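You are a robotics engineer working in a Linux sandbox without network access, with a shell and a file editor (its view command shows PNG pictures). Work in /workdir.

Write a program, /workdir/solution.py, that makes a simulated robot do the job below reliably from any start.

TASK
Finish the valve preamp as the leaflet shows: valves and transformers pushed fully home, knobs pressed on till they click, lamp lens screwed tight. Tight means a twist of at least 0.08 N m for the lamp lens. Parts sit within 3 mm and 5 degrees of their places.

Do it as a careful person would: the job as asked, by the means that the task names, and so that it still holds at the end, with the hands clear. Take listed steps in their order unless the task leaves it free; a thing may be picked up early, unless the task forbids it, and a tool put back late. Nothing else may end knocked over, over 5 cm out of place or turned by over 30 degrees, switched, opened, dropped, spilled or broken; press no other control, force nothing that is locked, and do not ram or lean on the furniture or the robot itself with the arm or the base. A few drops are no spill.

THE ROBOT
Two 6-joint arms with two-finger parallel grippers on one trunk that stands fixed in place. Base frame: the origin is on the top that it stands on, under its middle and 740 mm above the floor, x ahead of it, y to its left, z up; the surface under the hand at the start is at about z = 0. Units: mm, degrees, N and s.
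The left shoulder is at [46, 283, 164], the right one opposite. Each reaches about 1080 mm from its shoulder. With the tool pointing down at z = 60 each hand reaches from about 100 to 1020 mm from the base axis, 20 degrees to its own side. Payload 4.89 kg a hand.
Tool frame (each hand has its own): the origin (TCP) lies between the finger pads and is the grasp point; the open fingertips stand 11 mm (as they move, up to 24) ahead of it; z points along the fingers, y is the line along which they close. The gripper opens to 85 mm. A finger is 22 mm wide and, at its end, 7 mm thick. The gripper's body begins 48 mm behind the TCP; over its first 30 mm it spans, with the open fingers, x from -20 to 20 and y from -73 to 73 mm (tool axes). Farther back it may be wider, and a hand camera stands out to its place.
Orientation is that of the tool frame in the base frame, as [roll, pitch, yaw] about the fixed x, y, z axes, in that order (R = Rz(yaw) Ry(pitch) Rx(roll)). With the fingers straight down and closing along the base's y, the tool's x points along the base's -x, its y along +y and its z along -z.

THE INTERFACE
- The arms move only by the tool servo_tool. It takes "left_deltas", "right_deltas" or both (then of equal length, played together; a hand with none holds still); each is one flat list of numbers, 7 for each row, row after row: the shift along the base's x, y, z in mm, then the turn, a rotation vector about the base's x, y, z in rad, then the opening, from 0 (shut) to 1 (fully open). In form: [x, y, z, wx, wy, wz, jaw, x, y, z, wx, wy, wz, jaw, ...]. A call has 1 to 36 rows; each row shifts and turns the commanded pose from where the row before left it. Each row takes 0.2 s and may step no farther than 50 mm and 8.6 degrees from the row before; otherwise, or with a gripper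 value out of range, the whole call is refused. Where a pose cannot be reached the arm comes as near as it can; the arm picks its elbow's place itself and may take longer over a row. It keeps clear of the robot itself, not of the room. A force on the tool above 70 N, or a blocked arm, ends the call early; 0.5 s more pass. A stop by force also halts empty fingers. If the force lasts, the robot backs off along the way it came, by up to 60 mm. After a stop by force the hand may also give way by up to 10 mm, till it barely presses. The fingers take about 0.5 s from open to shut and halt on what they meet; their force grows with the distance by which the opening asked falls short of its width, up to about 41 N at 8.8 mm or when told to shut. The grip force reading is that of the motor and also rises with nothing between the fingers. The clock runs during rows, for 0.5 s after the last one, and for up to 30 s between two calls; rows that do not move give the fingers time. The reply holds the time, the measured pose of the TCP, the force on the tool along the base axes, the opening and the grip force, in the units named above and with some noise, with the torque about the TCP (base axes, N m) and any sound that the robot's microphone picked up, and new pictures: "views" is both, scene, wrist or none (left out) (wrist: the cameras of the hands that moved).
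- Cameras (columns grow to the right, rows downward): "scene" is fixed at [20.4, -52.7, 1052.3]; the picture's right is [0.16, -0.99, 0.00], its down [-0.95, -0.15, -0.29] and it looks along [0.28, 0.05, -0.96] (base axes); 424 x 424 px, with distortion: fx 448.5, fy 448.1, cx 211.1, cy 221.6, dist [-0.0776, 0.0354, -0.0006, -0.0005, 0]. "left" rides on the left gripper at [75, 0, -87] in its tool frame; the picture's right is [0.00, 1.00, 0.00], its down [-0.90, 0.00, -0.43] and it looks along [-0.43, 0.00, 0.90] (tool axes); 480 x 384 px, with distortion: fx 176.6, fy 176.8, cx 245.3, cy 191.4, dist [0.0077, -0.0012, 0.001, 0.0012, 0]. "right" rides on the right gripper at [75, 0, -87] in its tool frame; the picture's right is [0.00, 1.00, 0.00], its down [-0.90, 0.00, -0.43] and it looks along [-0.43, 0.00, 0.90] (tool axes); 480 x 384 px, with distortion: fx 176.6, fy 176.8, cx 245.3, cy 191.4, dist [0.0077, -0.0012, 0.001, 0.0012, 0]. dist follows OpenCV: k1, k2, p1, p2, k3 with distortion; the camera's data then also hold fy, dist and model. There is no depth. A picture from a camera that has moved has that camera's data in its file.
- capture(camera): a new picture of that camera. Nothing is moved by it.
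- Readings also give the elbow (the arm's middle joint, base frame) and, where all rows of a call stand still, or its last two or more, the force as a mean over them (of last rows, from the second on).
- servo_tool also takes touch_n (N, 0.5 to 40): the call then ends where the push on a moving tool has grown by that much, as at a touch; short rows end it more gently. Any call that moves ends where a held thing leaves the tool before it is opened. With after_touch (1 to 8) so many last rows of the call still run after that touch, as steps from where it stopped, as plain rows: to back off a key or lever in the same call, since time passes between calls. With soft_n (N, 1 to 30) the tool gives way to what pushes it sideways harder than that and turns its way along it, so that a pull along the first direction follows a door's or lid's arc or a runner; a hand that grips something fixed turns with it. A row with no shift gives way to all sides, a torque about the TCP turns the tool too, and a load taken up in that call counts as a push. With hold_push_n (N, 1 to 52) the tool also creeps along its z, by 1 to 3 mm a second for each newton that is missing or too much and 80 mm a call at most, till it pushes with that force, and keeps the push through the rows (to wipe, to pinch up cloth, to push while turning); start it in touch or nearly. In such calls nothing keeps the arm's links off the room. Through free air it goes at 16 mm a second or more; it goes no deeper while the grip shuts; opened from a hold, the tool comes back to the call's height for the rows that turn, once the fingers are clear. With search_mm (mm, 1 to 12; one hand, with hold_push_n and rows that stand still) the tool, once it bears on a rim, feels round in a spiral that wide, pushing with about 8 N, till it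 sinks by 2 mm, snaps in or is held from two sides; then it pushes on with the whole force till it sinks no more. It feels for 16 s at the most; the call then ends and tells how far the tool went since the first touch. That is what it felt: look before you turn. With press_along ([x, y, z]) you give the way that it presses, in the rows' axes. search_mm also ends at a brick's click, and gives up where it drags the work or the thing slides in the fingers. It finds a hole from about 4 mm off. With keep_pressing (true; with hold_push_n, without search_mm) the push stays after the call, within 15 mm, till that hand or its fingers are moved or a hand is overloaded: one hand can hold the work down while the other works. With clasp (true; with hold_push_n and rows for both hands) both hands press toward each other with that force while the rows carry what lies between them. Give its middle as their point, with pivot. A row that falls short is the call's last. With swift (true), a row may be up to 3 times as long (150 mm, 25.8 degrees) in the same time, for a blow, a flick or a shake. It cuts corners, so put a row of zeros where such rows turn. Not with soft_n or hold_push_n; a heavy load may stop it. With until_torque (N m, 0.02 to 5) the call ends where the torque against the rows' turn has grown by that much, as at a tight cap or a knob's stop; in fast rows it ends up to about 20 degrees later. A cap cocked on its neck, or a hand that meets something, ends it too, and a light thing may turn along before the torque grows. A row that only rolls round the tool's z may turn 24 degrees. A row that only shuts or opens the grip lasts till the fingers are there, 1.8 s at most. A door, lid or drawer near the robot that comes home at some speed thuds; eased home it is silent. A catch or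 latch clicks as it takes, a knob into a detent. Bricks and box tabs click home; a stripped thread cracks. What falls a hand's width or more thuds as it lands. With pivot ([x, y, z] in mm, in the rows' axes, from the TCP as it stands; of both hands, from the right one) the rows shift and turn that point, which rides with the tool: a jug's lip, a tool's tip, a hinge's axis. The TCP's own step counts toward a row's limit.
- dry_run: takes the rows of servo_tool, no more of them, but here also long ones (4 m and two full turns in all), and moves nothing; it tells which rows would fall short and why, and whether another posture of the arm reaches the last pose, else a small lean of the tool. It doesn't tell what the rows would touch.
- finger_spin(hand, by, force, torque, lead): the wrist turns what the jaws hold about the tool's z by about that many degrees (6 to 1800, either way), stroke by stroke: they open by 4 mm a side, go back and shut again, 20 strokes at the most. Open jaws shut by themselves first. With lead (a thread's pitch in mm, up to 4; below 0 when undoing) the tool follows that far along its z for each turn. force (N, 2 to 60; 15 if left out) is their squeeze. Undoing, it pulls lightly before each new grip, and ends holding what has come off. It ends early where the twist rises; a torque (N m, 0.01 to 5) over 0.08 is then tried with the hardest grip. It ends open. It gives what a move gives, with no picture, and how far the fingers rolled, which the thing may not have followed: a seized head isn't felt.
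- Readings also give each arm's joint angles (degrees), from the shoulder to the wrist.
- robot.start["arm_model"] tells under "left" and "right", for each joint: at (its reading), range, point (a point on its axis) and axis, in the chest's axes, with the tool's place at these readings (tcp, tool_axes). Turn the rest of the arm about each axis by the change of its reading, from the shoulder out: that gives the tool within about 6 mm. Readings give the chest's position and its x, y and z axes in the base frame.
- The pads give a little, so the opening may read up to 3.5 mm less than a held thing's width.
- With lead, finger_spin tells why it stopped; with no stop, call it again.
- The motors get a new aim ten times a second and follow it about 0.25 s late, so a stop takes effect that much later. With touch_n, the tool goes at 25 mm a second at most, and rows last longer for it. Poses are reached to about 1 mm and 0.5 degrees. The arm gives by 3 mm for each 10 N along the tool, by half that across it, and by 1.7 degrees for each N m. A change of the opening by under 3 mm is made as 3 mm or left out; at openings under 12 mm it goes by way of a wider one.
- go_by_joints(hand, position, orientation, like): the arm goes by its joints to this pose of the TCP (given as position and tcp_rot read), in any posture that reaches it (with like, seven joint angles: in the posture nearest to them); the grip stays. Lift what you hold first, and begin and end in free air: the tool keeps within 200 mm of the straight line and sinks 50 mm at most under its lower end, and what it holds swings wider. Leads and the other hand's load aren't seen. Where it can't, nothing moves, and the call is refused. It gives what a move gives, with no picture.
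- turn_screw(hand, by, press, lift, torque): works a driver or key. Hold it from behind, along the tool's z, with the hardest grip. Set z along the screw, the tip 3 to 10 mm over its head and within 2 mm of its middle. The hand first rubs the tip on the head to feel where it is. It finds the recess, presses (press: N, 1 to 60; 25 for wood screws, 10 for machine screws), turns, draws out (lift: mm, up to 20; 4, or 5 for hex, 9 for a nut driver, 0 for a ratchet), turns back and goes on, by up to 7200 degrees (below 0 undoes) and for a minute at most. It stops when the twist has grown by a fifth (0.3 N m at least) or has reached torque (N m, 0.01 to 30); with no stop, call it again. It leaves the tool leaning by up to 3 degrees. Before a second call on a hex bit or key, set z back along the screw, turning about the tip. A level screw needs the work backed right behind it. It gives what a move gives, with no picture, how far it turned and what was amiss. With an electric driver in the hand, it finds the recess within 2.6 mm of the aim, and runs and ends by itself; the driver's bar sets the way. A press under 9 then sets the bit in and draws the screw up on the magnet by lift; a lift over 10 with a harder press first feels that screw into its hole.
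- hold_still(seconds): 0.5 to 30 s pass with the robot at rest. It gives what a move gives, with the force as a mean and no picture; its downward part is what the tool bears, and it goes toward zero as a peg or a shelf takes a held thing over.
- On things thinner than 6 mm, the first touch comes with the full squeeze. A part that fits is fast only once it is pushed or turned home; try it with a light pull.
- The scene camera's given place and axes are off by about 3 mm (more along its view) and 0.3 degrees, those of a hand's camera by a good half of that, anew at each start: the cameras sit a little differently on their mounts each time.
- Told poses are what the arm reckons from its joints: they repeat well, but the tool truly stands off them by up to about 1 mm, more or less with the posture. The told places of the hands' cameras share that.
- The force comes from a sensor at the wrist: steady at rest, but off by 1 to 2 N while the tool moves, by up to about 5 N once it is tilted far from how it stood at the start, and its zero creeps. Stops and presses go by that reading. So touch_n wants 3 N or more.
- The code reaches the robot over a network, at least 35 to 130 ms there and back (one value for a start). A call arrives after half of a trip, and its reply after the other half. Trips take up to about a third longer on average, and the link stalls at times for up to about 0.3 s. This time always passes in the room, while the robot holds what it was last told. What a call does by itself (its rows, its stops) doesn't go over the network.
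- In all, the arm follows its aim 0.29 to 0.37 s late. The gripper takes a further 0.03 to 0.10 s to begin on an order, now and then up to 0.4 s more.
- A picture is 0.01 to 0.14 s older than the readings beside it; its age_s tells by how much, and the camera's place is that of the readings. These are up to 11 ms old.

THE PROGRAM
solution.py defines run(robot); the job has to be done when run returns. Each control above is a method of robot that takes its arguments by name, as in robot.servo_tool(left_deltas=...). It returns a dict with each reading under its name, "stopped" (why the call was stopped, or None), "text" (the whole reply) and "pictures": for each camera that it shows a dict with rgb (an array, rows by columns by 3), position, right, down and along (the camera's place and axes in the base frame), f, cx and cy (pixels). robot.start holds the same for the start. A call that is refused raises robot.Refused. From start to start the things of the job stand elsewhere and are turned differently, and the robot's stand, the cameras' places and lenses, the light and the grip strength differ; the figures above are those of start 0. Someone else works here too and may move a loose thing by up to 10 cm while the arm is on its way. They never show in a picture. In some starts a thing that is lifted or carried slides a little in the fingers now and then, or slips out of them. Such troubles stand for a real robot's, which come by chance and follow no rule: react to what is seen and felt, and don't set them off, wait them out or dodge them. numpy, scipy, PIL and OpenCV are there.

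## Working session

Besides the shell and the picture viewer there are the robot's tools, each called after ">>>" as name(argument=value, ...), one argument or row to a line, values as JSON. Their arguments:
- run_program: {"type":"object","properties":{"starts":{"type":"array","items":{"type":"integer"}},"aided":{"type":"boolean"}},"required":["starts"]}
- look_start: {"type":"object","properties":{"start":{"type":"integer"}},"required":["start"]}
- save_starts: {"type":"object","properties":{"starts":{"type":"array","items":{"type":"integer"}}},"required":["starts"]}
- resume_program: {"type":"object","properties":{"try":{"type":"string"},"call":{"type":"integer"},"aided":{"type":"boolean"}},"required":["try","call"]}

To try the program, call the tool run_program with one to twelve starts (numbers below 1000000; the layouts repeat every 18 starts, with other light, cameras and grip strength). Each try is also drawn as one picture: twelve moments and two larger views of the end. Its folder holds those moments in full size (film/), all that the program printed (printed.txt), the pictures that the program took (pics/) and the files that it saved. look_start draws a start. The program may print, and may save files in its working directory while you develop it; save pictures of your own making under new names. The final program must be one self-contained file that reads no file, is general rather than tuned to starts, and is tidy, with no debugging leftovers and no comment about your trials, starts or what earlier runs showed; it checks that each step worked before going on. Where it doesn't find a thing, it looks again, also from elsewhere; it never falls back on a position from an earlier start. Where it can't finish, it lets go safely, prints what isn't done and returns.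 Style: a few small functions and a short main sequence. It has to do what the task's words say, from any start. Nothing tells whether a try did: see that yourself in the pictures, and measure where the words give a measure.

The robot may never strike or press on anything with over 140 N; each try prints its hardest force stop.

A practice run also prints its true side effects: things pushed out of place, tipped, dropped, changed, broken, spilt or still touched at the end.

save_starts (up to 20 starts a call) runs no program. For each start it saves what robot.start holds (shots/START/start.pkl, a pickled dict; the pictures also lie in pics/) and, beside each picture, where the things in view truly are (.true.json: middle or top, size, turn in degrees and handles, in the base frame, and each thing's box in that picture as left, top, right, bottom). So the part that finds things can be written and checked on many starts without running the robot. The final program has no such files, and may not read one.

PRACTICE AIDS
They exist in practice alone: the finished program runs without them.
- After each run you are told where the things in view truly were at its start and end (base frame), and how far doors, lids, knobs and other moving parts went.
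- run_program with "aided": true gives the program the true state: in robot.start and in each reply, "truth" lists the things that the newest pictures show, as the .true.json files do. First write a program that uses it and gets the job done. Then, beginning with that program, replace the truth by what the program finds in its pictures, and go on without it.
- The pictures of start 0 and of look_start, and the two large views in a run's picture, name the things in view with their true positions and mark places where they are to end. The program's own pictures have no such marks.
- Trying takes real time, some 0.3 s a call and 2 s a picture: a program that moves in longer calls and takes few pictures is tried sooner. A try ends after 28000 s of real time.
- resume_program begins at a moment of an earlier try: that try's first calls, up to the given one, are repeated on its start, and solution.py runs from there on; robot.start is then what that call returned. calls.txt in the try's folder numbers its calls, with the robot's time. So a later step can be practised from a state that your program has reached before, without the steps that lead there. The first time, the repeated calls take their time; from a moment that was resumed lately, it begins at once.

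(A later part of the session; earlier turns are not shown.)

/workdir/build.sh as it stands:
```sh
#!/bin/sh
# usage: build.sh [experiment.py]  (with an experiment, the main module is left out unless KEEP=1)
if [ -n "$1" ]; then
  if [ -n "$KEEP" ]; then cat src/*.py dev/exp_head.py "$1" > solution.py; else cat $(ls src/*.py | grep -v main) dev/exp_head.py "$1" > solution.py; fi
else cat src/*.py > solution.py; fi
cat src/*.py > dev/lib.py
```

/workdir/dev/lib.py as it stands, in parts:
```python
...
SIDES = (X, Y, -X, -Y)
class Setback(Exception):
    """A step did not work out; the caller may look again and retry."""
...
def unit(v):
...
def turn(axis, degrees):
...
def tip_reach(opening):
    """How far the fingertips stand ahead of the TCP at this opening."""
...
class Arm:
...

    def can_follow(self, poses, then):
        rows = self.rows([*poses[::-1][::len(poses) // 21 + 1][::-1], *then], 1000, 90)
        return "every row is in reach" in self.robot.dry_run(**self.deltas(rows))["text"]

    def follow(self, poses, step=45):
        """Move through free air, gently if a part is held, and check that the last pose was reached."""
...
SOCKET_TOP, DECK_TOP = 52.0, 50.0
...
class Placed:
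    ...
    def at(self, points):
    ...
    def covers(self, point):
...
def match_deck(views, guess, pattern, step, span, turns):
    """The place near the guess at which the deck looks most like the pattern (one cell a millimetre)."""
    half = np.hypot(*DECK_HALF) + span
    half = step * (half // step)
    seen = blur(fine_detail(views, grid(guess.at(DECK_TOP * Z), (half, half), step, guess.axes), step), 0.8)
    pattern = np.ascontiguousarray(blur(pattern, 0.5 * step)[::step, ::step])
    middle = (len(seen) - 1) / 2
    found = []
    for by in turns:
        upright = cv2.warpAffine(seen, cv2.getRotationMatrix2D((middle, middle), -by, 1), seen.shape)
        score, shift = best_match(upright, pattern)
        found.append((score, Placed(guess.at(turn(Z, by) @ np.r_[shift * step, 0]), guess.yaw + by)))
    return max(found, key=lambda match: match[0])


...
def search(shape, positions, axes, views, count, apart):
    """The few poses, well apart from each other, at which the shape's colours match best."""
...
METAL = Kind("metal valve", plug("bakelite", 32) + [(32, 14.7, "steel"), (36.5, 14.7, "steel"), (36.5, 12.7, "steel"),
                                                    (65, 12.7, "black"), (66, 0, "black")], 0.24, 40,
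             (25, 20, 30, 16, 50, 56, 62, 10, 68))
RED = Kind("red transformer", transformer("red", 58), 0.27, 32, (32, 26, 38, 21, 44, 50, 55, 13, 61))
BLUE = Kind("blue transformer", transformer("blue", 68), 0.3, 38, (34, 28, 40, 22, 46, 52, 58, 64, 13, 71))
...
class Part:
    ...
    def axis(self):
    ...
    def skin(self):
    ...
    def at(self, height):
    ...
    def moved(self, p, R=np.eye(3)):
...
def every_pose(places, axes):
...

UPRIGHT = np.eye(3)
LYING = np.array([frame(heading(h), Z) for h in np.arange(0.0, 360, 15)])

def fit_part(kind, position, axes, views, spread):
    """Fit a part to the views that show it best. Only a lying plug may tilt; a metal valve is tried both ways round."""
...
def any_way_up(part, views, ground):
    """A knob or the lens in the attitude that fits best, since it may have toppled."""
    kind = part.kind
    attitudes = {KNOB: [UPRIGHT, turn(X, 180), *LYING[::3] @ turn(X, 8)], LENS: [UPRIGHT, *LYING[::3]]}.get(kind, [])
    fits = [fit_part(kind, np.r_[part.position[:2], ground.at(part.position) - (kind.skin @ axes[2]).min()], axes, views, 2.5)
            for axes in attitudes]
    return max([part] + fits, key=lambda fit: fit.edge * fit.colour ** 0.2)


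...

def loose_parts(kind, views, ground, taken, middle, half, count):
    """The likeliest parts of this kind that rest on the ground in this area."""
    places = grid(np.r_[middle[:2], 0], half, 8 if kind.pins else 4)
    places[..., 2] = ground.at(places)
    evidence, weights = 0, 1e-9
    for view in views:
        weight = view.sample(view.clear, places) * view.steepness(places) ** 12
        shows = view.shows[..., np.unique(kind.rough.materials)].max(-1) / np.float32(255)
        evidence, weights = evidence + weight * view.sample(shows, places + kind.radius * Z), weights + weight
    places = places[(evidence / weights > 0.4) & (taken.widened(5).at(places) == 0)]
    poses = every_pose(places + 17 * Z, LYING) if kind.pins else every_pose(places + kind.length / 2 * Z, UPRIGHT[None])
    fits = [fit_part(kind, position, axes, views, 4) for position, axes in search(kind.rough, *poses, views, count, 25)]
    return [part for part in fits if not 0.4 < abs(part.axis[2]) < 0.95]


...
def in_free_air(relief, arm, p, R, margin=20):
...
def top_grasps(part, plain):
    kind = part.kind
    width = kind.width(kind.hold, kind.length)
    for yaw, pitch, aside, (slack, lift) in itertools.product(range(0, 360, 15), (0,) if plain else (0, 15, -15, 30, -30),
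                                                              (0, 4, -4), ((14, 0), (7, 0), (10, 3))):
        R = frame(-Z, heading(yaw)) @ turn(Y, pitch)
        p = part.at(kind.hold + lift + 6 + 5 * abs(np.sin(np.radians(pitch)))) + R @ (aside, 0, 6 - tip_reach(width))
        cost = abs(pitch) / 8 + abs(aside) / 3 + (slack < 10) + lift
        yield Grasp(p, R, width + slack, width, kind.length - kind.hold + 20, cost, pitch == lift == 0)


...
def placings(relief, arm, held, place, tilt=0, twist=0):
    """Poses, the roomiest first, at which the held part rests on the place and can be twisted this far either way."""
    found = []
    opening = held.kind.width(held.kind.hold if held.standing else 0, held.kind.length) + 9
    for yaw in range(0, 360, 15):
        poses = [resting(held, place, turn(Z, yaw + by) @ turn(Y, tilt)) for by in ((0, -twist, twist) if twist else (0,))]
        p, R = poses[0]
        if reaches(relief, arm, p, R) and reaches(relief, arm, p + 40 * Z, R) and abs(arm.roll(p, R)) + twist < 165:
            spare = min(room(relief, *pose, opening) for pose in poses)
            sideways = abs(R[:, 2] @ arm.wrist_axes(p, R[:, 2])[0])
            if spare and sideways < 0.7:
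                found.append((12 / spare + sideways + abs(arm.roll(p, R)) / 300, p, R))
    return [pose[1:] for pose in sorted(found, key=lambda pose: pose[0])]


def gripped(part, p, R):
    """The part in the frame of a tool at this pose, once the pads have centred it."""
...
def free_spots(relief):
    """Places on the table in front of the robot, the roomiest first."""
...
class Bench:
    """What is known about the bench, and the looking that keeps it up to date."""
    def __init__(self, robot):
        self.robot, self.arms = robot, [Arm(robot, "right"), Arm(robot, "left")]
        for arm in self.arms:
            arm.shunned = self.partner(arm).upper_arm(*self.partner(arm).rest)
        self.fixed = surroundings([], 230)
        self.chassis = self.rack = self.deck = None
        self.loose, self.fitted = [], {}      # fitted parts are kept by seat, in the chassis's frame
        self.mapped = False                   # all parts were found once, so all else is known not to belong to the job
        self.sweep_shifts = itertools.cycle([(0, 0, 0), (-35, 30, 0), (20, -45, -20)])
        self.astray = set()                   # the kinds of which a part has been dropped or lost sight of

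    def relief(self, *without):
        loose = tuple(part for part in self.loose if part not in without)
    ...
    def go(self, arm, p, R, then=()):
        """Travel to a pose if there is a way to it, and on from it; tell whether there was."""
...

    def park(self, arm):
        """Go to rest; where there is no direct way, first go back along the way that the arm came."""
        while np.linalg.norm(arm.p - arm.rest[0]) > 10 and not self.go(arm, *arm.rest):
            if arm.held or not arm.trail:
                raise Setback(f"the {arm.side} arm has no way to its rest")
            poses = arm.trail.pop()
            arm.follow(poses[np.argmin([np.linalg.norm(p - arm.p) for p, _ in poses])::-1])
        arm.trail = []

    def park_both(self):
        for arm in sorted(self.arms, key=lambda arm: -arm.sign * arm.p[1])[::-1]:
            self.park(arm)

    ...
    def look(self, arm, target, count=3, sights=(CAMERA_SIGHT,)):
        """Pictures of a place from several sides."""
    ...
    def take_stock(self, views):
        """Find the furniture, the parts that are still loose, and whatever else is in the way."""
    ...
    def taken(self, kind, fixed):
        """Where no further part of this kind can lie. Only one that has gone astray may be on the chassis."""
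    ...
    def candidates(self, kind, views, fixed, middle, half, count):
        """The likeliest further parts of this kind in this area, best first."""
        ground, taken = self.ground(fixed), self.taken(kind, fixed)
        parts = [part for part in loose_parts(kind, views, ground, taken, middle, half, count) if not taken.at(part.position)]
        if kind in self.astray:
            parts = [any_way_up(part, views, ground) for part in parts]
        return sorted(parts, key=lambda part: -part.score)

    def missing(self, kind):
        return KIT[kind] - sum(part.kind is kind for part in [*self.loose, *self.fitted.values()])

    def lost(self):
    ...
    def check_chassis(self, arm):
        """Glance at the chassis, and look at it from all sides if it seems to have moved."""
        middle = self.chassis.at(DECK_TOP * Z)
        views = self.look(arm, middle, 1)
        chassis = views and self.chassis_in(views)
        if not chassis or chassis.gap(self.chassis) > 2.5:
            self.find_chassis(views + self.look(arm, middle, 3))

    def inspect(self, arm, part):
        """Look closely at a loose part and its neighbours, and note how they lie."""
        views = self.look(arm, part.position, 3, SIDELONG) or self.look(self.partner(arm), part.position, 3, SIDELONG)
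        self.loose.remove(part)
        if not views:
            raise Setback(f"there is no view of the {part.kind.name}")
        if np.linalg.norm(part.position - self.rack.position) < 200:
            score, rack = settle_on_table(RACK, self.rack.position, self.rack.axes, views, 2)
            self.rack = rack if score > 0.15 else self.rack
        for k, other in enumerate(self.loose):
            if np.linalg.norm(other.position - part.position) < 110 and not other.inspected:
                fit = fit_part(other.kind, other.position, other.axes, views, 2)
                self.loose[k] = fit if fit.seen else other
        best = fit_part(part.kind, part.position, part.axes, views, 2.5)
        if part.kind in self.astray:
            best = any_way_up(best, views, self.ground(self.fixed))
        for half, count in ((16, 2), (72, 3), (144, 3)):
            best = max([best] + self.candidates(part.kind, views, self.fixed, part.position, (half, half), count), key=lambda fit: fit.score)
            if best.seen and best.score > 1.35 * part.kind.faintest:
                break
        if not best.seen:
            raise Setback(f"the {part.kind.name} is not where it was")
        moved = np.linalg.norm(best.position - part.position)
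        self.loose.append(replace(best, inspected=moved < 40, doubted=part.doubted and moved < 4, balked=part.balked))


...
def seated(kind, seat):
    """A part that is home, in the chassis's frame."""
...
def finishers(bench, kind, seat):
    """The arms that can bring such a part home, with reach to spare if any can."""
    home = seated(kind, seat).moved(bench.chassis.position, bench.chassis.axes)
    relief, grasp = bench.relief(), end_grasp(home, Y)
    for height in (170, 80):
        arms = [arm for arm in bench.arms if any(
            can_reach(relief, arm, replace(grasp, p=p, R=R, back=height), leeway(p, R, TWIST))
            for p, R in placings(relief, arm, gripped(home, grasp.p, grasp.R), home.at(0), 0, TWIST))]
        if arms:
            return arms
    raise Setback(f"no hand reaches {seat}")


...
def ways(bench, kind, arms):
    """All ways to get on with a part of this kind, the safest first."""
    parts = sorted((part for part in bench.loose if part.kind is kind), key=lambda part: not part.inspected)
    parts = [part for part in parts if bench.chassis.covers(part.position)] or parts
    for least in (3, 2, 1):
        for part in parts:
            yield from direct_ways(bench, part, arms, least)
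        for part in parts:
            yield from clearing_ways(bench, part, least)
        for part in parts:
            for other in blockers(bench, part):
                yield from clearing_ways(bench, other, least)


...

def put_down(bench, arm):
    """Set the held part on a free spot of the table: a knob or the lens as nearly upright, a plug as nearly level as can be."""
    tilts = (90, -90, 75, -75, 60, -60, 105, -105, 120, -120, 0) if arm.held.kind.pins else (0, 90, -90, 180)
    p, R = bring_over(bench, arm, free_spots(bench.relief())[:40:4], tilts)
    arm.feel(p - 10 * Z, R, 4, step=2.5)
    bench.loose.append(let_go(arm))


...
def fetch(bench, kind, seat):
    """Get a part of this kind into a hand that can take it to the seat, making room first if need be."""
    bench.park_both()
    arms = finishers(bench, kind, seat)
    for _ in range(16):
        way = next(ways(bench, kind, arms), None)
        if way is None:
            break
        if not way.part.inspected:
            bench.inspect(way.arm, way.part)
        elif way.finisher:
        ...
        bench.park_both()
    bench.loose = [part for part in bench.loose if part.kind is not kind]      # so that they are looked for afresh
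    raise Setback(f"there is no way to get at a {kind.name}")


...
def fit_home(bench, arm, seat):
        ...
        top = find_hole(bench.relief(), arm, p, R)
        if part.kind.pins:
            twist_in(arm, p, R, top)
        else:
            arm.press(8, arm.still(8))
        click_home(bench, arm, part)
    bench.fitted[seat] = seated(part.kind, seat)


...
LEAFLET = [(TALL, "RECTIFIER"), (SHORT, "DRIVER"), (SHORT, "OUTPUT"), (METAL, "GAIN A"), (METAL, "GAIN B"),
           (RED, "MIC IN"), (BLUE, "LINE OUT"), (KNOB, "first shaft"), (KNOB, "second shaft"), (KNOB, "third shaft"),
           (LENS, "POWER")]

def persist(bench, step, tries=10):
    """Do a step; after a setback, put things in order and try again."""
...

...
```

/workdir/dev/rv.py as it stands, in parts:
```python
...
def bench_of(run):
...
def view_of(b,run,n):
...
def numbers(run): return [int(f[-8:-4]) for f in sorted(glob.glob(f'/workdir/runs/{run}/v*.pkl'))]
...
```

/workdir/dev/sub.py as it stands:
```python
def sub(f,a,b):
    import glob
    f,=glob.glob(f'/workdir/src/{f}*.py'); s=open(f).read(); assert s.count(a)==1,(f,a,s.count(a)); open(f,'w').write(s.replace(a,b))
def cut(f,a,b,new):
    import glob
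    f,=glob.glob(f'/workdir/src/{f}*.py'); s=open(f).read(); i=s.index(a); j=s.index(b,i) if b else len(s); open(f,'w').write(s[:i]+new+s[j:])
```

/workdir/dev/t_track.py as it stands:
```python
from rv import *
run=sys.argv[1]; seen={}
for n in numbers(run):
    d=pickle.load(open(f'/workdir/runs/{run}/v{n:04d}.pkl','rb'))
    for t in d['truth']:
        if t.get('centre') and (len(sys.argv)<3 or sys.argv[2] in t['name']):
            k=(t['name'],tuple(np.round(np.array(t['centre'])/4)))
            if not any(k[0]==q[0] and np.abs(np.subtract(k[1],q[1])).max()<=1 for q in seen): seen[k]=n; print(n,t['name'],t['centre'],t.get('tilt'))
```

```bash
cd /workdir; rm -rf dev/src_ctx7; cp -r src dev/src_ctx7; cd dev; python - <<'E'
from sub import *
# leeway round every goal
sub('10','''        rows = self.rows([*poses[::-1][::len(poses) // 21 + 1][::-1], *then], 1000, 90)
''','''        """Ask the robot whether it can take this route, with a little to spare at its end, and go on through these poses."""
        p, R = poses[-1]
        rows = self.rows([*poses[::-1][::len(poses) // 18 + 1][::-1], *[(p + 3 * side, R) for side in SIDES], *then], 1000, 90)
''')
sub('10','def can_follow(self, poses, then):','def can_follow(self, poses, then=()):')
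cut('70','    def park(self, arm):','    def park_both','''    def retreats(self, arm):
        """Ways out of a tight spot: back along the last route, or a step aside."""
        if arm.trail and not arm.held:
            poses = arm.trail[-1]
            yield poses[np.argmin([np.linalg.norm(p - arm.p) for p, _ in poses])::-1], arm.trail[:-1]
        for direction in (unit((arm.p - arm.base) * (1, 1, 0)), *SIDES):
            if in_free_air(self.relief(), arm, arm.p + 40 * direction, arm.R, 8):
                yield [(arm.p + 40 * direction, arm.R)], arm.trail

    def park(self, arm):
        """Go to rest, backing out first where there is no direct way."""
        for _ in range(len(arm.trail) + 5):
            if np.linalg.norm(arm.p - arm.rest[0]) < 10 or self.go(arm, *arm.rest):
                arm.trail = []
                return
            retreat = next((way for way in self.retreats(arm) if arm.can_follow(way[0])), None)
            if retreat is None:
                break
            poses, arm.trail = retreat
            arm.follow(poses)
        raise Setback(f"the {arm.side} arm has no way to its rest")

''')
# plausibility, upside-down plugs
sub('50','UPRIGHT = np.eye(3)\n','UPRIGHT, INVERTED = np.eye(3), turn(X, 180)\n')
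sub('50','[UPRIGHT, turn(X, 180), *LYING','[UPRIGHT, INVERTED, *LYING')
sub('50','def loose_parts(kind, views, ground, taken, middle, half, count):','def loose_parts(kind, views, ground, taken, middle, half, count, dropped):')
sub('50','''    poses = every_pose(places + 17 * Z, LYING) if kind.pins else every_pose(places + kind.length / 2 * Z, UPRIGHT[None])
    fits = [fit_part(kind, position, axes, views, 4) for position, axes in search(kind.rough, *poses, views, count, 25)]
    return [part for part in fits if not 0.4 < abs(part.axis[2]) < 0.95]
''','''    attitudes = [*LYING] + [INVERTED] * (dropped and kind in (METAL, RED, BLUE)) if kind.pins else [UPRIGHT]
    positions, axes = every_pose(places, np.array(attitudes))
    positions[:, 2] += np.where(np.abs(axes[:, 2, 2]) > 0.5, kind.length / 2, 17)
    fits = [fit_part(kind, *pose, views, 4) for pose in search(kind.rough, positions, axes, views, count, 25)]
    return [part for part in fits if not 0.4 < abs(part.axis[2]) < 0.95 and part.skin[:, 2].min() > -6]
''')
sub('60','''    kind = part.kind
    width = kind.width(kind.hold, kind.length)
    for yaw, pitch''','''    kind, upright = part.kind, part.axis[2] > 0
    width = kind.width(kind.hold, kind.length) if upright else kind.width(0, kind.length - kind.hold)
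    for yaw, pitch''')
sub('60','''        p = part.at(kind.hold + lift + 6 + 5 * abs(np.sin(np.radians(pitch)))) + R @ (aside, 0, 6 - tip_reach(width))
''','''        height = kind.hold + lift + 6 + 5 * abs(np.sin(np.radians(pitch)))
        p = part.at(height if upright else kind.length - height) + R @ (aside, 0, 6 - tip_reach(width))
''')
sub('60','cost, pitch == lift == 0)','cost, upright and pitch == lift == 0)')
sub('60','''    found = []
    for grasp in (top_grasps if part.axis[2] > 0.75 else side_grasps if part.kind.pins else slanted_grasps)(part, plain):
''','''    if part.kind.pins:
        family = top_grasps if part.standing else side_grasps
    else:
        family = top_grasps if part.axis[2] > 0.75 else slanted_grasps
    found = []
    for grasp in family(part, plain):
''')
sub('60','held.kind.hold if held.standing else 0','held.kind.hold if held.axis[2] < -0.75 else 0')
# letdowns
sub('70','''lost sight of
''','''lost sight of
        self.letdowns = []                    # where a part seemed to be but could not be had
''')
sub('70','''        parts = [part for part in loose_parts(kind, views, ground, taken, middle, half, count) if not taken.at(part.position)]
        if kind in self.astray:
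            parts = [any_way_up(part, views, ground) for part in parts]
        return sorted(parts, key=lambda part: -part.score)
''','''        parts = loose_parts(kind, views, ground, taken, middle, half, count, kind in self.astray)
        if kind in self.astray:
            parts = [any_way_up(part, views, ground) for part in parts if not taken.at(part.position)]
        return sorted((part for part in parts if not taken.at(part.position)), key=self.trust, reverse=True)

    def trust(self, part):
        return part.score * 0.7 ** sum(np.linalg.norm(part.position - place) < 25 for place in self.letdowns)

    def give_up(self, part):
        """Forget a part, which may have been something else, so that the whole bench is searched afresh."""
        self.loose = [other for other in self.loose if other is not part]
        self.letdowns.append(part.position)
        self.mapped = False
''')
sub('70','(half, half), count), key=lambda fit: fit.score)','(half, half), count), key=self.trust)')
sub('70','''        if not best.seen:
            raise''','''        if not best.seen:
            self.give_up(part)
            raise''')
sub('70','''        """Glance at the chassis, and look at it from all sides if it seems to have moved."""
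        middle = self.chassis.at(DECK_TOP * Z)
        views = self.look(arm, middle, 1)
''','''        """Glance at the chassis from over its front, and look at it from all sides if it seems to have moved."""
        views = self.look(arm, self.chassis.at((-70, 0, DECK_TOP)), 1)
''')
sub('70','self.look(arm, middle, 3))','self.look(arm, self.chassis.at(DECK_TOP * Z), 3))')
sub('70','''    def missing(self, kind):''','''    def on_chassis(self):
        return [part for part in self.loose if self.chassis.covers(part.position)]

    def wanted(self, kind):
        """The parts of this kind that could be fitted next; one that lies on the chassis has to go first."""
        return [part for part in self.on_chassis() if part.kind is kind] or [part for part in self.loose if part.kind is kind]

    def missing(self, kind):''')
sub('75','''    parts = sorted((part for part in bench.loose if part.kind is kind), key=lambda part: not part.inspected)
    parts = [part for part in parts if bench.chassis.covers(part.position)] or parts
''','''    parts = sorted(bench.wanted(kind), key=lambda part: not part.inspected)
''')
sub('75','relief, grasp = bench.relief(), end_grasp','relief, grasp = bench.relief(*bench.on_chassis()), end_grasp')
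sub('80','''    bench.loose = [part for part in bench.loose if part.kind is not kind]      # so that they are looked for afresh
''','''    for part in bench.wanted(kind):
        bench.give_up(part)
''')
sub('80','''            put_down(bench, arm)
    if bench.lost():''','''            put_down(bench, arm)
    for part in bench.loose:
        if len(part.balked) > 2:
            bench.give_up(part)
    if bench.lost():''')
sub('90','tries=10','tries=14')
E
cd ..; ./build.sh; cd dev; python t_first.py 037_start50 | cut -c1-420 | sed -n '3p;6p'; grep -n "loose_parts\|can_follow" *.py | grep -v lib.py | cut -c1-100 | head
```

```text
metal valve [([148.0, -57.0, 13.0], [0.7, -0.7, -0.1], np.float64(0.59), np.float64(0.55), np.float64(0.45)), ([683.0, -194.0, 14.0], [0.9, 0.4, 0.1], np.float64(0.58), np.float64(0.44), np.float64(0.35)), ([683.0, -194.0, 14.0], [0.9, 0.4, 0.1], np.float64(0.58), np.float64(0.44), np.float64(0.35))]
36.8993239402771 [('red transformer', array([403., -94.,  35.])), ('tall glass valve', array([465., -94.,  62.])), ('blue transformer', array([479.,  32.,  17.])), ('short glass valve', array([ 284., -102.,   19.])), ('short glass valve', array([ 162., -162.,   16.])), ('metal valve', array([148., -57.,  13.])), ('metal valve', array([ 683., -194.,   14.])), ('lamp lens', array([161.,  42.,  10.])), ('knob', array([ 
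e2.py:21:        if not a.can_follow(path): print('no', a.side, p); return False
e4.py:10:                ok=a.links(p,Rm) is not None and a.can_follow(poses)
e_stuck.py:9:        print('  roll',[a.can_follow([(a.p,a.R@turn(Z,k))],()) for k in (-20,20)])
e_stuck.py:11:    print('can',a.can_follow(poses,()),[a.can_follow(poses,[(end[0]+8*s,end[1])]) for 
t_det.py:17:        t=time.time(); F=loose_parts(k,V,ground,lambda q:block.widened(6).at(q)==0,(370,
t_plan.py:5:Arm.can_follow=lambda s,poses,then: True
t_why.py:3:Arm.can_follow=lambda s,poses,then: True
```

```bash
cd /workdir/dev; cat > t_inv.py <<'E'
from t_insp import *
run='037_start36'; b=bench_of(run); al=numbers(run); k=al.index(1662); V=[view_of(b,run,m) for m in al[k-23:k+1]]
b.fitted={s:seated(kd,s) for kd,s in LEAFLET[:6]}; b.astray={BLUE}; c=Bench.candidates
def cc(s,kind,*a):
    r=c(s,kind,*a); print(kind.name,[(p.position.round().tolist(),p.axis.round(1).tolist(),round(float(p.score),2)) for p in r]); return r
Bench.candidates=cc; b.take_stock(V)
for a in b.arms: a.p,a.R=a.rest; a.width=85
w=next(ways(b,BLUE,b.arms),None); print(w and (w.arm.side,w.part.position,w.part.axis,w.shift,w.finisher,w.grasp.p,w.grasp.R[:,2],w.grasp.width))
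held=gripped(w.part,w.grasp.p,w.grasp.R); rel=b.relief(w.part)
for t in (90,-90,75,-75,60,-60,105,-105,120,-120,0): print(t,len(placings(rel,w.arm,held,free_spots(rel)[0],t)))
E
python t_inv.py
```

```text
blue transformer [([217.0, -132.0, 34.0], [0.0, -0.0, -1.0], 0.42), ([279.0, 172.0, 86.0], [0.0, -0.0, -1.0], 0.18)]
lamp lens [([176.0, 75.0, 10.0], [0.0, 0.0, 1.0], 0.43), ([380.0, -362.0, 10.0], [0.0, 0.0, 1.0], 0.24)]
knob [([229.0, 84.0, 10.0], [0.0, 0.0, 1.0], 0.35), ([120.0, -1.0, 10.0], [0.0, 0.0, 1.0], 0.34), ([58.0, -68.0, 10.0], [0.0, 0.0, 1.0], 0.31), ([496.0, -347.0, 10.0], [0.0, 0.0, 1.0], 0.19), ([448.0, -346.0, 10.0], [0.0, 0.0, 1.0], 0.16), ([249.0, 315.0, 10.0], [0.0, 0.0, 1.0], 0.15), ([662.0, -130.0, 10.0], [0.0, 0.0, 1.0], 0.14), ([699.0, -128.0, 10.0], [0.0, 0.0, 1.0], 0.12), ([717.0, -277.0, 10.0], [0.0, 0.0, 1.0], 0.08)]
('right', array([ 217.15, -131.65,   34.  ]), array([ 0., -0., -1.]), None, None, array([ 217.15, -131.65,   61.38]), array([ 0.,  0., -1.]), np.float64(34.0))
90 0
-90 0
75 0
-75 0
60 0
-60 0
105 0
-105 0
120 0
-120 10
0 0
```

```bash
cd /workdir; sed -i 's/lambda s,poses,then: True/lambda s,poses,then=(): True/' dev/t_plan.py dev/t_why.py
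(cd dev; timeout 500 python t_plan.py 14 0 12 2>&1 | tail -12 | cut -c1-250); KEEP=1 ./build.sh dev/log.py
```

```text
14 13s/1 lay75 | sho@284,-102 r room8 lean26 | L:DRIVER | L:GAIN B | MIC IN room3 | lay75 | blu@479,32 l room3 lean12 | kno@371,-203 r room5 lean0 | kno@368,16 r room5 lean0 | turn[-45, 45]
0 16s/1 lay75 | sho@283,-71 l room8 lean25 | met@314,-206 r room8 lean7 carry[181. -79.] | met@287,6 r room5 lean14 carry[ 136. -114.] | MIC IN room3 | lay75 | red@485,75 l room5 lean13 | turn[-45, 45]
12 17s/1 lay75 | L:GAIN A | met@504,116 r room3 lean12 carry[ 152. -148.] | MIC IN room3 | lay60 | red@443,-121 r room3 lean12 | L:MIC IN | L:first shaft | L:second shaft | kno@98,2 r room8 lean15 carry[162. -16.] | turn[-45, 45]
```

>>> run_program(
  starts=[72,74,78,84,85,86,89,73,82,87],
  aided=true,
)

```text
start 72: the program ran to its end; ended at 2230 s after 966 calls; force stops 0; side effects: none; picture: runs/039_start72/film.png
truly, at the start (base frame, mm): tall glass valve middle [465.0, -95.0, 62.0], turned -90.0 degrees; short glass valve middle [283.0, -70.0, 19.0], turned 169.0 degrees; short glass valve middle [196.0, -70.0, 16.0], turned -170.0 degrees; transformer module middle [486.0, 76.0, 17.0], turned -110.0 degrees; metal valve middle [287.0, 5.0, 19.0], turned 118.0 degrees; metal valve middle [314.0, -207.0, 16.0], turned -160.0 degrees; transformer module middle [572.0, -221.0, 17.0], turned -176.0 degrees; control knob middle [125.0, -1.0, 10.0], turned 14.0 degrees; control knob middle [224.0, 62.0, 10.0], turned 69.0 degrees; control knob middle [57.0, -69.0, 10.0], turned 136.0 degrees; lamp lens middle [175.0, 74.0, 10.0], turned -156.0 degrees; leaflet middle [634.0, 90.0, 133.0], turned -90.0 degrees; tweeter middle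 [470.0, -275.0, 12.0], turned -90.0 degrees; woofer middle [380.0, -275.0, 19.0], turned -90.0 degrees; felt block middle [470.0, -365.0, 13.0], turned -90.0 degrees; preamp chassis middle [350.0, 205.0, 52.0], turned -90.0 degrees
truly, at the end (base frame, mm): tall glass valve middle [405.0, 235.0, 94.0], turned 91.0 degrees; short glass valve middle [405.0, 101.0, 80.0], turned 135.0 degrees; short glass valve middle [405.0, 168.0, 80.0], turned 45.0 degrees; transformer module middle [342.0, 309.0, 67.0], turned -90.0 degrees; metal valve middle [342.0, 240.0, 71.0], turned 90.0 degrees; metal valve middle [342.0, 170.0, 71.0], turned 135.0 degrees; transformer module middle [342.0, 101.0, 72.0], turned 135.0 degrees; control knob middle [290.0, 240.0, 65.0], turned -121.0 degrees; control knob middle [290.0, 309.0, 65.0], turned 84.0 degrees; control knob middle [290.0, 170.0, 65.0], turned 61.0 degrees; lamp lens middle [290.0, 101.0, 65.0], turned -20.0 degrees; leaflet middle [634.0, -500.0, 133.0], turned -90.0 degrees; speaker cabinet middle [341.0, -500.0, 50.0], turned -90.0 degrees; felt block middle [470.0, -365.0, 13.0], turned -90.0 degrees; crossover board middle [380.0, -365.0, 14.0], turned -90.0 degrees; baffle board middle [390.0, -670.0, 27.0], turned -90.0 degrees
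Setback: the metal valve seems to have moved

start 74: the program ran to its end; ended at 2576 s after 1198 calls; force stops 0; side effects: none; picture: runs/039_start74/film.png
truly, at the start (base frame, mm): tall glass valve middle [415.0, -45.0, 62.0], turned -90.0 degrees; short glass valve middle [110.0, -191.0, 16.0], turned 76.0 degrees; short glass valve middle [308.0, 76.0, 16.0], turned 72.0 degrees; transformer module middle [217.0, 76.0, 17.0], turned 112.0 degrees; metal valve middle [535.0, -162.0, 16.0], turned 14.0 degrees; metal valve middle [166.0, -192.0, 16.0], turned 41.0 degrees; transformer module middle [327.0, -165.0, 17.0], turned -98.0 degrees; control knob middle [430.0, 143.0, 10.0], turned -112.0 degrees; control knob middle [60.0, 71.0, 10.0], turned -22.0 degrees; control knob middle [434.0, 65.0, 10.0], turned 132.0 degrees; lamp lens middle [217.0, 0.0, 14.0], turned -167.0 degrees; leaflet middle [570.0, 170.0, 133.0], turned -90.0 degrees; leaflet middle [584.0, -450.0, 133.0], turned -90.0 degrees; tweeter middle [420.0, -225.0, 12.0], turned -90.0 degrees; felt block middle [420.0, -315.0, 13.0], turned -90.0 degrees; woofer middle [330.0, -225.0, 19.0], turned -90.0 degrees
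truly, at the end (base frame, mm): tall glass valve middle [355.0, 285.0, 94.0], turned 90.0 degrees; short glass valve middle [355.0, 218.0, 80.0], turned -134.0 degrees; short glass valve middle [355.0, 151.0, 80.0], turned 89.0 degrees; transformer module middle [292.0, 359.0, 67.0], turned 135.0 degrees; metal valve middle [292.0, 220.0, 71.0], turned -135.0 degrees; metal valve middle [292.0, 290.0, 71.0], turned -180.0 degrees; transformer module middle [292.0, 151.0, 72.0], turned -135.0 degrees; control knob middle [240.0, 220.0, 65.0], turned 157.0 degrees; control knob middle [240.0, 290.0, 65.0], turned 129.0 degrees; control knob middle [240.0, 359.0, 65.0], turned 42.0 degrees; lamp lens middle [240.0, 151.0, 65.0], turned -20.0 degrees; leaflet middle [584.0, -450.0, 133.0], turned -90.0 degrees; speaker cabinet middle [291.0, -450.0, 50.0], turned -90.0 degrees; baffle board middle [340.0, -620.0, 27.0], turned -90.0 degrees; felt block middle [420.0, -315.0, 13.0], turned -90.0 degrees; baffle rest middle [319.0, -620.0, 11.0], turned -90.0 degrees
Setback: the knob seems to have moved

start 78: the program ran to its end; ended at 2440 s after 1156 calls; force stops 0; side effects: none; picture: runs/039_start78/film.png
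truly, at the start (base frame, mm): tall glass valve middle [415.0, -145.0, 62.0], turned -90.0 degrees; short glass valve middle [343.0, -26.0, 16.0], turned 83.0 degrees; short glass valve middle [353.0, -85.0, 48.0], turned -90.0 degrees; transformer module middle [70.0, -104.0, 17.0], turned 134.0 degrees; metal valve middle [86.0, -199.0, 16.0], turned -54.0 degrees; transformer module middle [519.0, -228.0, 17.0], turned -96.0 degrees; control knob middle [202.0, -235.0, 14.0], turned 34.0 degrees; control knob middle [426.0, 33.0, 10.0], turned 158.0 degrees; control knob middle [105.0, -6.0, 10.0], turned 39.0 degrees; lamp lens middle [268.0, -274.0, 10.0], turned 4.0 degrees; leaflet middle [584.0, -550.0, 133.0], turned -90.0 degrees; leaflet middle [581.0, 39.0, 133.0], turned -89.0 degrees; felt block middle [420.0, -415.0, 13.0], turned -90.0 degrees; speaker cabinet middle [291.0, -550.0, 50.0], turned -90.0 degrees; baffle board middle [340.0, -720.0, 27.0], turned -90.0 degrees; crossover board middle [330.0, -415.0, 14.0], turned -90.0 degrees
truly, at the end (base frame, mm): tall glass valve middle [355.0, 185.0, 94.0], turned 91.0 degrees; short glass valve middle [355.0, 51.0, 80.0], turned 135.0 degrees; short glass valve middle [355.0, 118.0, 80.0], turned 90.0 degrees; transformer module middle [292.0, 259.0, 67.0], turned -45.0 degrees; metal valve middle [292.0, 120.0, 71.0], turned -90.0 degrees; metal valve middle [292.0, 190.0, 71.0], turned -90.0 degrees; transformer module middle [292.0, 51.0, 72.0], turned 135.0 degrees; control knob middle [240.0, 120.0, 65.0], turned -28.0 degrees; control knob middle [240.0, 259.0, 65.0], turned -7.0 degrees; control knob middle [240.0, 190.0, 65.0], turned -126.0 degrees; lamp lens middle [240.0,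 51.0, 65.0], turned 146.0 degrees; leaflet middle [584.0, -550.0, 133.0], turned -90.0 degrees; felt block middle [420.0, -415.0, 13.0], turned -90.0 degrees; crossover board middle [330.0, -415.0, 14.0], turned -90.0 degrees; tweeter middle [420.0, -325.0, 12.0], turned -90.0 degrees; speaker cabinet middle [291.0, -550.0, 50.0], turned -90.0 degrees
Setback: there is no way to get at a metal valve
Setback: the metal valve seems to have moved
Setback: the red transformer seems to have moved

start 84: the program ran to its end; ended at 2292 s after 1055 calls; force stops 0; side effects: none; picture: runs/039_start84/film.png
truly, at the start (base frame, mm): tall glass valve middle [592.0, -82.0, 20.0], turned 144.0 degrees; short glass valve middle [139.0, 164.0, 16.0], turned 177.0 degrees; short glass valve middle [403.0, 65.0, 48.0], turned -90.0 degrees; transformer module middle [445.0, -121.0, 18.0], turned -104.0 degrees; metal valve middle [505.0, 116.0, 15.0], turned 45.0 degrees; metal valve middle [109.0, -83.0, 15.0], turned 165.0 degrees; transformer module middle [261.0, -103.0, 20.0], turned -155.0 degrees; control knob middle [45.0, 114.0, 10.0], turned 142.0 degrees; control knob middle [100.0, 2.0, 10.0], turned -48.0 degrees; control knob middle [266.0, 41.0, 14.0], turned -35.0 degrees; lamp lens middle [224.0, 121.0, 10.0], turned 151.0 degrees; leaflet middle [634.0, 190.0, 133.0], turned -90.0 degrees; tweeter middle [470.0, -175.0, 12.0], turned -90.0 degrees; felt block middle [470.0, -265.0, 13.0], turned -90.0 degrees; woofer middle [380.0, -175.0, 19.0], turned -90.0 degrees; preamp chassis middle [350.0, 305.0, 52.0], turned -90.0 degrees
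truly, at the end (base frame, mm): tall glass valve middle [405.0, 335.0, 94.0], turned -134.0 degrees; short glass valve middle [405.0, 201.0, 80.0], turned 135.0 degrees; short glass valve middle [405.0, 268.0, 80.0], turned 90.0 degrees; transformer module middle [342.0, 409.0, 67.0], turned -89.0 degrees; metal valve middle [342.0, 270.0, 71.0], turned -135.0 degrees; metal valve middle [342.0, 340.0, 71.0], turned -90.0 degrees; transformer module middle [342.0, 201.0, 72.0], turned 1.0 degrees; control knob middle [290.0, 340.0, 65.0], turned -113.0 degrees; control knob middle [290.0, 270.0, 65.0], turned 132.0 degrees; control knob middle [290.0, 409.0, 65.0], turned 56.0 degrees; lamp lens middle [290.0, 201.0, 65.0], turned -157.0 degrees; leaflet middle [634.0, -400.0, 133.0], turned -90.0 degrees; baffle board middle [390.0, -570.0, 27.0], turned -90.0 degrees; speaker cabinet middle [341.0, -400.0, 50.0], turned -90.0 degrees; baffle rest middle [369.0, -570.0, 11.0], turned -90.0 degrees; felt block middle [470.0, -265.0, 13.0], turned -90.0 degrees
Setback: the metal valve seems to have moved

start 85: the program ran to its end; ended at 2417 s after 1127 calls; force stops 0; side effects: none; picture: runs/039_start85/film.png
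truly, at the start (base frame, mm): tall glass valve middle [465.0, -95.0, 62.0], turned -90.0 degrees; short glass valve middle [341.0, -95.0, 48.0], turned -90.0 degrees; short glass valve middle [250.0, -64.0, 19.0], turned 81.0 degrees; transformer module middle [486.0, 25.0, 17.0], turned -180.0 degrees; metal valve middle [433.0, -257.0, 15.0], turned 8.0 degrees; metal valve middle [372.0, -218.0, 15.0], turned -90.0 degrees; transformer module middle [565.0, -214.0, 17.0], turned 98.0 degrees; control knob middle [129.0, 102.0, 10.0], turned 125.0 degrees; control knob middle [94.0, -73.0, 10.0], turned 172.0 degrees; control knob middle [163.0, -243.0, 10.0], turned 92.0 degrees; lamp lens middle [485.0, -212.0, 10.0], turned -53.0 degrees; leaflet middle [632.0, 84.0, 133.0], turned -89.0 degrees; leaflet middle [634.0, -500.0, 133.0], turned -90.0 degrees; felt block middle [470.0, -365.0, 13.0], turned -90.0 degrees; tweeter middle [470.0, -275.0, 12.0], turned -90.0 degrees; preamp chassis middle [350.0, 205.0, 52.0], turned -90.0 degrees
truly, at the end (base frame, mm): tall glass valve middle [405.0, 235.0, 94.0], turned 90.0 degrees; short glass valve middle [405.0, 168.0, 80.0], turned 91.0 degrees; short glass valve middle [405.0, 101.0, 80.0], turned 135.0 degrees; transformer module middle [342.0, 309.0, 67.0], turned -90.0 degrees; metal valve middle [342.0, 240.0, 71.0], turned 0.0 degrees; metal valve middle [342.0, 170.0, 71.0], turned -180.0 degrees; transformer module middle [342.0, 101.0, 72.0], turned 134.0 degrees; control knob middle [290.0, 240.0, 65.0], turned -132.0 degrees; control knob middle [290.0, 309.0, 65.0], turned 96.0 degrees; leaflet middle [634.0, -500.0, 133.0], turned -90.0 degrees; speaker cabinet middle [341.0, -500.0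, 50.0], turned -90.0 degrees; felt block middle [470.0, -365.0, 13.0], turned -90.0 degrees; crossover board middle [380.0, -365.0, 14.0], turned -90.0 degrees; baffle board middle [390.0, -670.0, 27.0], turned -90.0 degrees; thumb nut middle [285.0, -390.0, 7.0], turned 90.0 degrees; tweeter middle [470.0, -275.0, 12.0], turned -90.0 degrees
Setback: the knob slipped out of the right hand

start 86: the program ran to its end; ended at 2063 s after 983 calls; force stops 0; side effects: none; picture: runs/039_start86/film.png
truly, at the start (base frame, mm): tall glass valve middle [465.0, -95.0, 62.0], turned -90.0 degrees; short glass valve middle [162.0, -163.0, 16.0], turned -63.0 degrees; short glass valve middle [283.0, -102.0, 19.0], turned 107.0 degrees; transformer module middle [403.0, -95.0, 35.0], turned -90.0 degrees; metal valve middle [681.0, -195.0, 16.0], turned -60.0 degrees; metal valve middle [148.0, -58.0, 15.0], turned -107.0 degrees; transformer module middle [480.0, 31.0, 17.0], turned -166.0 degrees; control knob middle [368.0, 16.0, 10.0], turned 113.0 degrees; control knob middle [203.0, -226.0, 10.0], turned -119.0 degrees; control knob middle [371.0, -205.0, 10.0], turned -62.0 degrees; lamp lens middle [161.0, 41.0, 10.0], turned -41.0 degrees; leaflet middle [634.0, 90.0, 133.0], turned -90.0 degrees; leaflet middle [634.0, -500.0, 133.0], turned -90.0 degrees; tweeter middle [470.0, -275.0, 12.0], turned -90.0 degrees; preamp chassis middle [350.0, 205.0, 52.0], turned -90.0 degrees; felt block middle [470.0, -365.0, 13.0], turned -90.0 degrees
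truly, at the end (base frame, mm): tall glass valve middle [405.0, 235.0, 94.0], turned 91.0 degrees; short glass valve middle [405.0, 168.0, 80.0], turned -135.0 degrees; short glass valve middle [405.0, 101.0, 80.0], turned -180.0 degrees; transformer module middle [342.0, 309.0, 67.0], turned 0.0 degrees; metal valve middle [342.0, 170.0, 71.0], turned -45.0 degrees; metal valve middle [342.0, 240.0, 71.0], turned 135.0 degrees; transformer module middle [342.0, 101.0, 72.0], turned 135.0 degrees; control knob middle [290.0, 240.0, 65.0], turned 38.0 degrees; control knob middle [290.0, 170.0, 65.0], turned 135.0 degrees; control knob middle [290.0, 309.0, 65.0], turned 27.0 degrees; lamp lens middle [290.0, 101.0, 65.0], turned 101.0 degrees; leaflet middle [634.0, -500.0, 133.0], turned -90.0 degrees; speaker cabinet middle [341.0, -500.0, 50.0], turned -90.0 degrees; felt block middle [470.0, -365.0, 13.0], turned -90.0 degrees; crossover board middle [380.0, -365.0, 14.0], turned -90.0 degrees; baffle board middle [390.0, -670.0, 27.0], turned -90.0 degrees
Setback: the knob seems to have moved

start 89: the program ran to its end; ended at 2285 s after 986 calls; force stops 0; side effects: none; picture: runs/039_start89/film.png
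truly, at the start (base frame, mm): tall glass valve middle [465.0, 5.0, 62.0], turned -90.0 degrees; short glass valve middle [94.0, 121.0, 15.0], turned 84.0 degrees; short glass valve middle [388.0, 124.0, 16.0], turned 93.0 degrees; transformer module middle [123.0, -86.0, 17.0], turned 40.0 degrees; metal valve middle [608.0, -62.0, 16.0], turned 29.0 degrees; metal valve middle [109.0, 55.0, 16.0], turned -173.0 degrees; transformer module middle [262.0, 40.0, 22.0], turned 174.0 degrees; control knob middle [527.0, -90.0, 10.0], turned 152.0 degrees; control knob middle [208.0, 14.0, 10.0], turned 164.0 degrees; control knob middle [485.0, 118.0, 10.0], turned 90.0 degrees; lamp lens middle [194.0, 170.0, 10.0], turned -173.0 degrees; preamp chassis middle [350.0, 305.0, 52.0], turned -90.0 degrees; leaflet middle [623.0, 204.0, 133.0], turned -90.0 degrees; valve rack middle [370.0, 5.0, 10.0], turned -90.0 degrees; tweeter middle [470.0, -175.0, 12.0], turned -90.0 degrees; woofer middle [380.0, -175.0, 19.0], turned -90.0 degrees
truly, at the end (base frame, mm): tall glass valve middle [405.0, 335.0, 94.0], turned 90.0 degrees; short glass valve middle [405.0, 268.0, 80.0], turned -179.0 degrees; short glass valve middle [405.0, 201.0, 80.0], turned 135.0 degrees; transformer module middle [342.0, 409.0, 67.0], turned -90.0 degrees; metal valve middle [342.0, 270.0, 71.0], turned -90.0 degrees; metal valve middle [342.0, 340.0, 71.0], turned 135.0 degrees; transformer module middle [342.0, 201.0, 72.0], turned -90.0 degrees; control knob middle [290.0, 340.0, 65.0], turned -148.0 degrees; control knob middle [290.0, 270.0, 65.0], turned -91.0 degrees; control knob middle [290.0, 409.0, 65.0], turned 165.0 degrees; lamp lens middle [290.0, 201.0, 65.0], turned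 -32.0 degrees; leaflet middle [634.0, -400.0, 133.0], turned -90.0 degrees; baffle board middle [390.0, -570.0, 27.0], turned -90.0 degrees; speaker cabinet middle [341.0, -400.0, 50.0], turned -90.0 degrees; baffle rest middle [369.0, -570.0, 11.0], turned -90.0 degrees; felt block middle [470.0, -265.0, 13.0], turned -90.0 degrees

start 73: the program ran to its end; ended at 2157 s after 1016 calls; force stops 0; side effects: none; picture: runs/039_start73/film.png
truly, at the start (base frame, mm): tall glass valve middle [465.0, 5.0, 62.0], turned -90.0 degrees; short glass valve middle [184.0, 205.0, 16.0], turned -74.0 degrees; short glass valve middle [318.0, 117.0, 16.0], turned 160.0 degrees; transformer module middle [437.0, -139.0, 18.0], turned -108.0 degrees; metal valve middle [80.0, 158.0, 15.0], turned 109.0 degrees; metal valve middle [574.0, -106.0, 16.0], turned -4.0 degrees; transformer module middle [158.0, -166.0, 17.0], turned 167.0 degrees; control knob middle [484.0, 211.0, 10.0], turned -138.0 degrees; control knob middle [272.0, 28.0, 14.0], turned -90.0 degrees; control knob middle [180.0, -83.0, 10.0], turned 117.0 degrees; lamp lens middle [299.0, -97.0, 13.0], turned -96.0 degrees; tweeter middle [470.0, -175.0, 12.0], turned -90.0 degrees; leaflet middle [628.0, 183.0, 133.0], turned -92.0 degrees; valve rack middle [370.0, 5.0, 10.0], turned -90.0 degrees; woofer middle [380.0, -175.0, 19.0], turned -90.0 degrees; felt block middle [470.0, -265.0, 13.0], turned -90.0 degrees
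truly, at the end (base frame, mm): tall glass valve middle [405.0, 335.0, 94.0], turned 91.0 degrees; short glass valve middle [405.0, 268.0, 80.0], turned 135.0 degrees; short glass valve middle [405.0, 201.0, 80.0], turned -46.0 degrees; transformer module middle [342.0, 409.0, 67.0], turned 180.0 degrees; metal valve middle [342.0, 340.0, 71.0], turned -90.0 degrees; metal valve middle [342.0, 270.0, 71.0], turned 180.0 degrees; transformer module middle [342.0, 201.0, 72.0], turned -90.0 degrees; control knob middle [290.0, 340.0, 65.0], turned -169.0 degrees; control knob middle [290.0, 409.0, 65.0], turned -75.0 degrees; control knob middle [290.0, 270.0, 65.0], turned -139.0 degrees; lamp lens middle [290.0, 201.0, 65.0], turned 69.0 degrees; leaflet middle [634.0, -400.0, 133.0], turned -90.0 degrees; baffle board middle [390.0, -570.0, 27.0], turned -90.0 degrees; speaker cabinet middle [341.0, -400.0, 50.0], turned -90.0 degrees; baffle rest middle [369.0, -570.0, 11.0], turned -90.0 degrees; felt block middle [470.0, -265.0, 13.0], turned -90.0 degrees

start 82: the program ran to its end; ended at 2428 s after 1071 calls; force stops 0; side effects: none; picture: runs/039_start82/film.png
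truly, at the start (base frame, mm): tall glass valve middle [585.0, -214.0, 20.0], turned -124.0 degrees; short glass valve middle [283.0, -109.0, 19.0], turned -99.0 degrees; short glass valve middle [169.0, 77.0, 16.0], turned 117.0 degrees; transformer module middle [85.0, -169.0, 17.0], turned -58.0 degrees; metal valve middle [175.0, -151.0, 15.0], turned 67.0 degrees; metal valve middle [292.0, -228.0, 16.0], turned -102.0 degrees; transformer module middle [369.0, 24.0, 17.0], turned -179.0 degrees; control knob middle [270.0, 12.0, 12.0], turned 35.0 degrees; control knob middle [172.0, -75.0, 10.0], turned -66.0 degrees; control knob middle [231.0, -165.0, 10.0], turned 161.0 degrees; lamp lens middle [198.0, -13.0, 10.0], turned 15.0 degrees; leaflet middle [634.0, 90.0, 133.0], turned -90.0 degrees; tweeter middle [470.0, -275.0, 12.0], turned -90.0 degrees; woofer middle [380.0, -275.0, 19.0], turned -90.0 degrees; felt block middle [470.0, -365.0, 13.0], turned -90.0 degrees; valve rack middle [370.0, -95.0, 10.0], turned -90.0 degrees
truly, at the end (base frame, mm): tall glass valve middle [405.0, 235.0, 94.0], turned -179.0 degrees; short glass valve middle [405.0, 168.0, 80.0], turned 135.0 degrees; short glass valve middle [405.0, 101.0, 80.0], turned 135.0 degrees; transformer module middle [342.0, 309.0, 67.0], turned -90.0 degrees; metal valve middle [342.0, 240.0, 71.0], turned 90.0 degrees; metal valve middle [342.0, 170.0, 71.0], turned 135.0 degrees; transformer module middle [342.0, 101.0, 72.0], turned -135.0 degrees; control knob middle [290.0, 170.0, 65.0], turned -84.0 degrees; control knob middle [290.0, 309.0, 65.0], turned 38.0 degrees; control knob middle [290.0, 240.0, 65.0], turned 39.0 degrees; lamp lens middle [290.0, 101.0, 65.0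], turned 160.0 degrees; leaflet middle [634.0, -500.0, 133.0], turned -90.0 degrees; speaker cabinet middle [341.0, -500.0, 50.0], turned -90.0 degrees; felt block middle [470.0, -365.0, 13.0], turned -90.0 degrees; crossover board middle [380.0, -365.0, 14.0], turned -90.0 degrees; baffle board middle [390.0, -670.0, 27.0], turned -90.0 degrees

start 87: the program ran to its end; ended at 2260 s after 1020 calls; force stops 0; side effects: none; picture: runs/039_start87/film.png
truly, at the start (base frame, mm): tall glass valve middle [210.0, -101.0, 20.0], turned -141.0 degrees; short glass valve middle [277.0, 72.0, 15.0], turned 115.0 degrees; short glass valve middle [490.0, 80.0, 16.0], turned 61.0 degrees; transformer module middle [128.0, 140.0, 17.0], turned 16.0 degrees; metal valve middle [285.0, -107.0, 19.0], turned -6.0 degrees; metal valve middle [599.0, -119.0, 16.0], turned 95.0 degrees; transformer module middle [509.0, -171.0, 17.0], turned 77.0 degrees; control knob middle [123.0, 68.0, 10.0], turned -156.0 degrees; control knob middle [164.0, 0.0, 10.0], turned -79.0 degrees; control knob middle [115.0, -143.0, 10.0], turned 150.0 degrees; lamp lens middle [298.0, -178.0, 10.0], turned 73.0 degrees; leaflet middle [634.0, 140.0, 133.0], turned -90.0 degrees; preamp chassis middle [350.0, 255.0, 52.0], turned -90.0 degrees; tweeter middle [470.0, -225.0, 12.0], turned -90.0 degrees; felt block middle [470.0, -315.0, 13.0], turned -90.0 degrees; woofer middle [380.0, -225.0, 19.0], turned -90.0 degrees
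truly, at the end (base frame, mm): tall glass valve middle [405.0, 285.0, 94.0], turned -180.0 degrees; short glass valve middle [405.0, 151.0, 80.0], turned -135.0 degrees; short glass valve middle [405.0, 218.0, 80.0], turned -179.0 degrees; transformer module middle [342.0, 359.0, 67.0], turned -90.0 degrees; metal valve middle [342.0, 290.0, 71.0], turned 90.0 degrees; metal valve middle [342.0, 220.0, 71.0], turned -90.0 degrees; transformer module middle [342.0, 151.0, 72.0], turned 135.0 degrees; control knob middle [290.0, 290.0, 65.0], turned -56.0 degrees; control knob middle [290.0, 220.0, 65.0], turned 28.0 degrees; control knob middle [290.0, 359.0, 65.0], turned -104.0 degrees; lamp lens middle [290.0, 151.0, 65.0], turned -154.0 degrees; leaflet middle [634.0, -450.0, 133.0], turned -90.0 degrees; speaker cabinet middle [341.0, -450.0, 50.0], turned -90.0 degrees; baffle board middle [390.0, -620.0, 27.0], turned -90.0 degrees; felt block middle [470.0, -315.0, 13.0], turned -90.0 degrees; baffle rest middle [369.0, -620.0, 11.0], turned -90.0 degrees
Setback: the short glass valve seems to have moved
```

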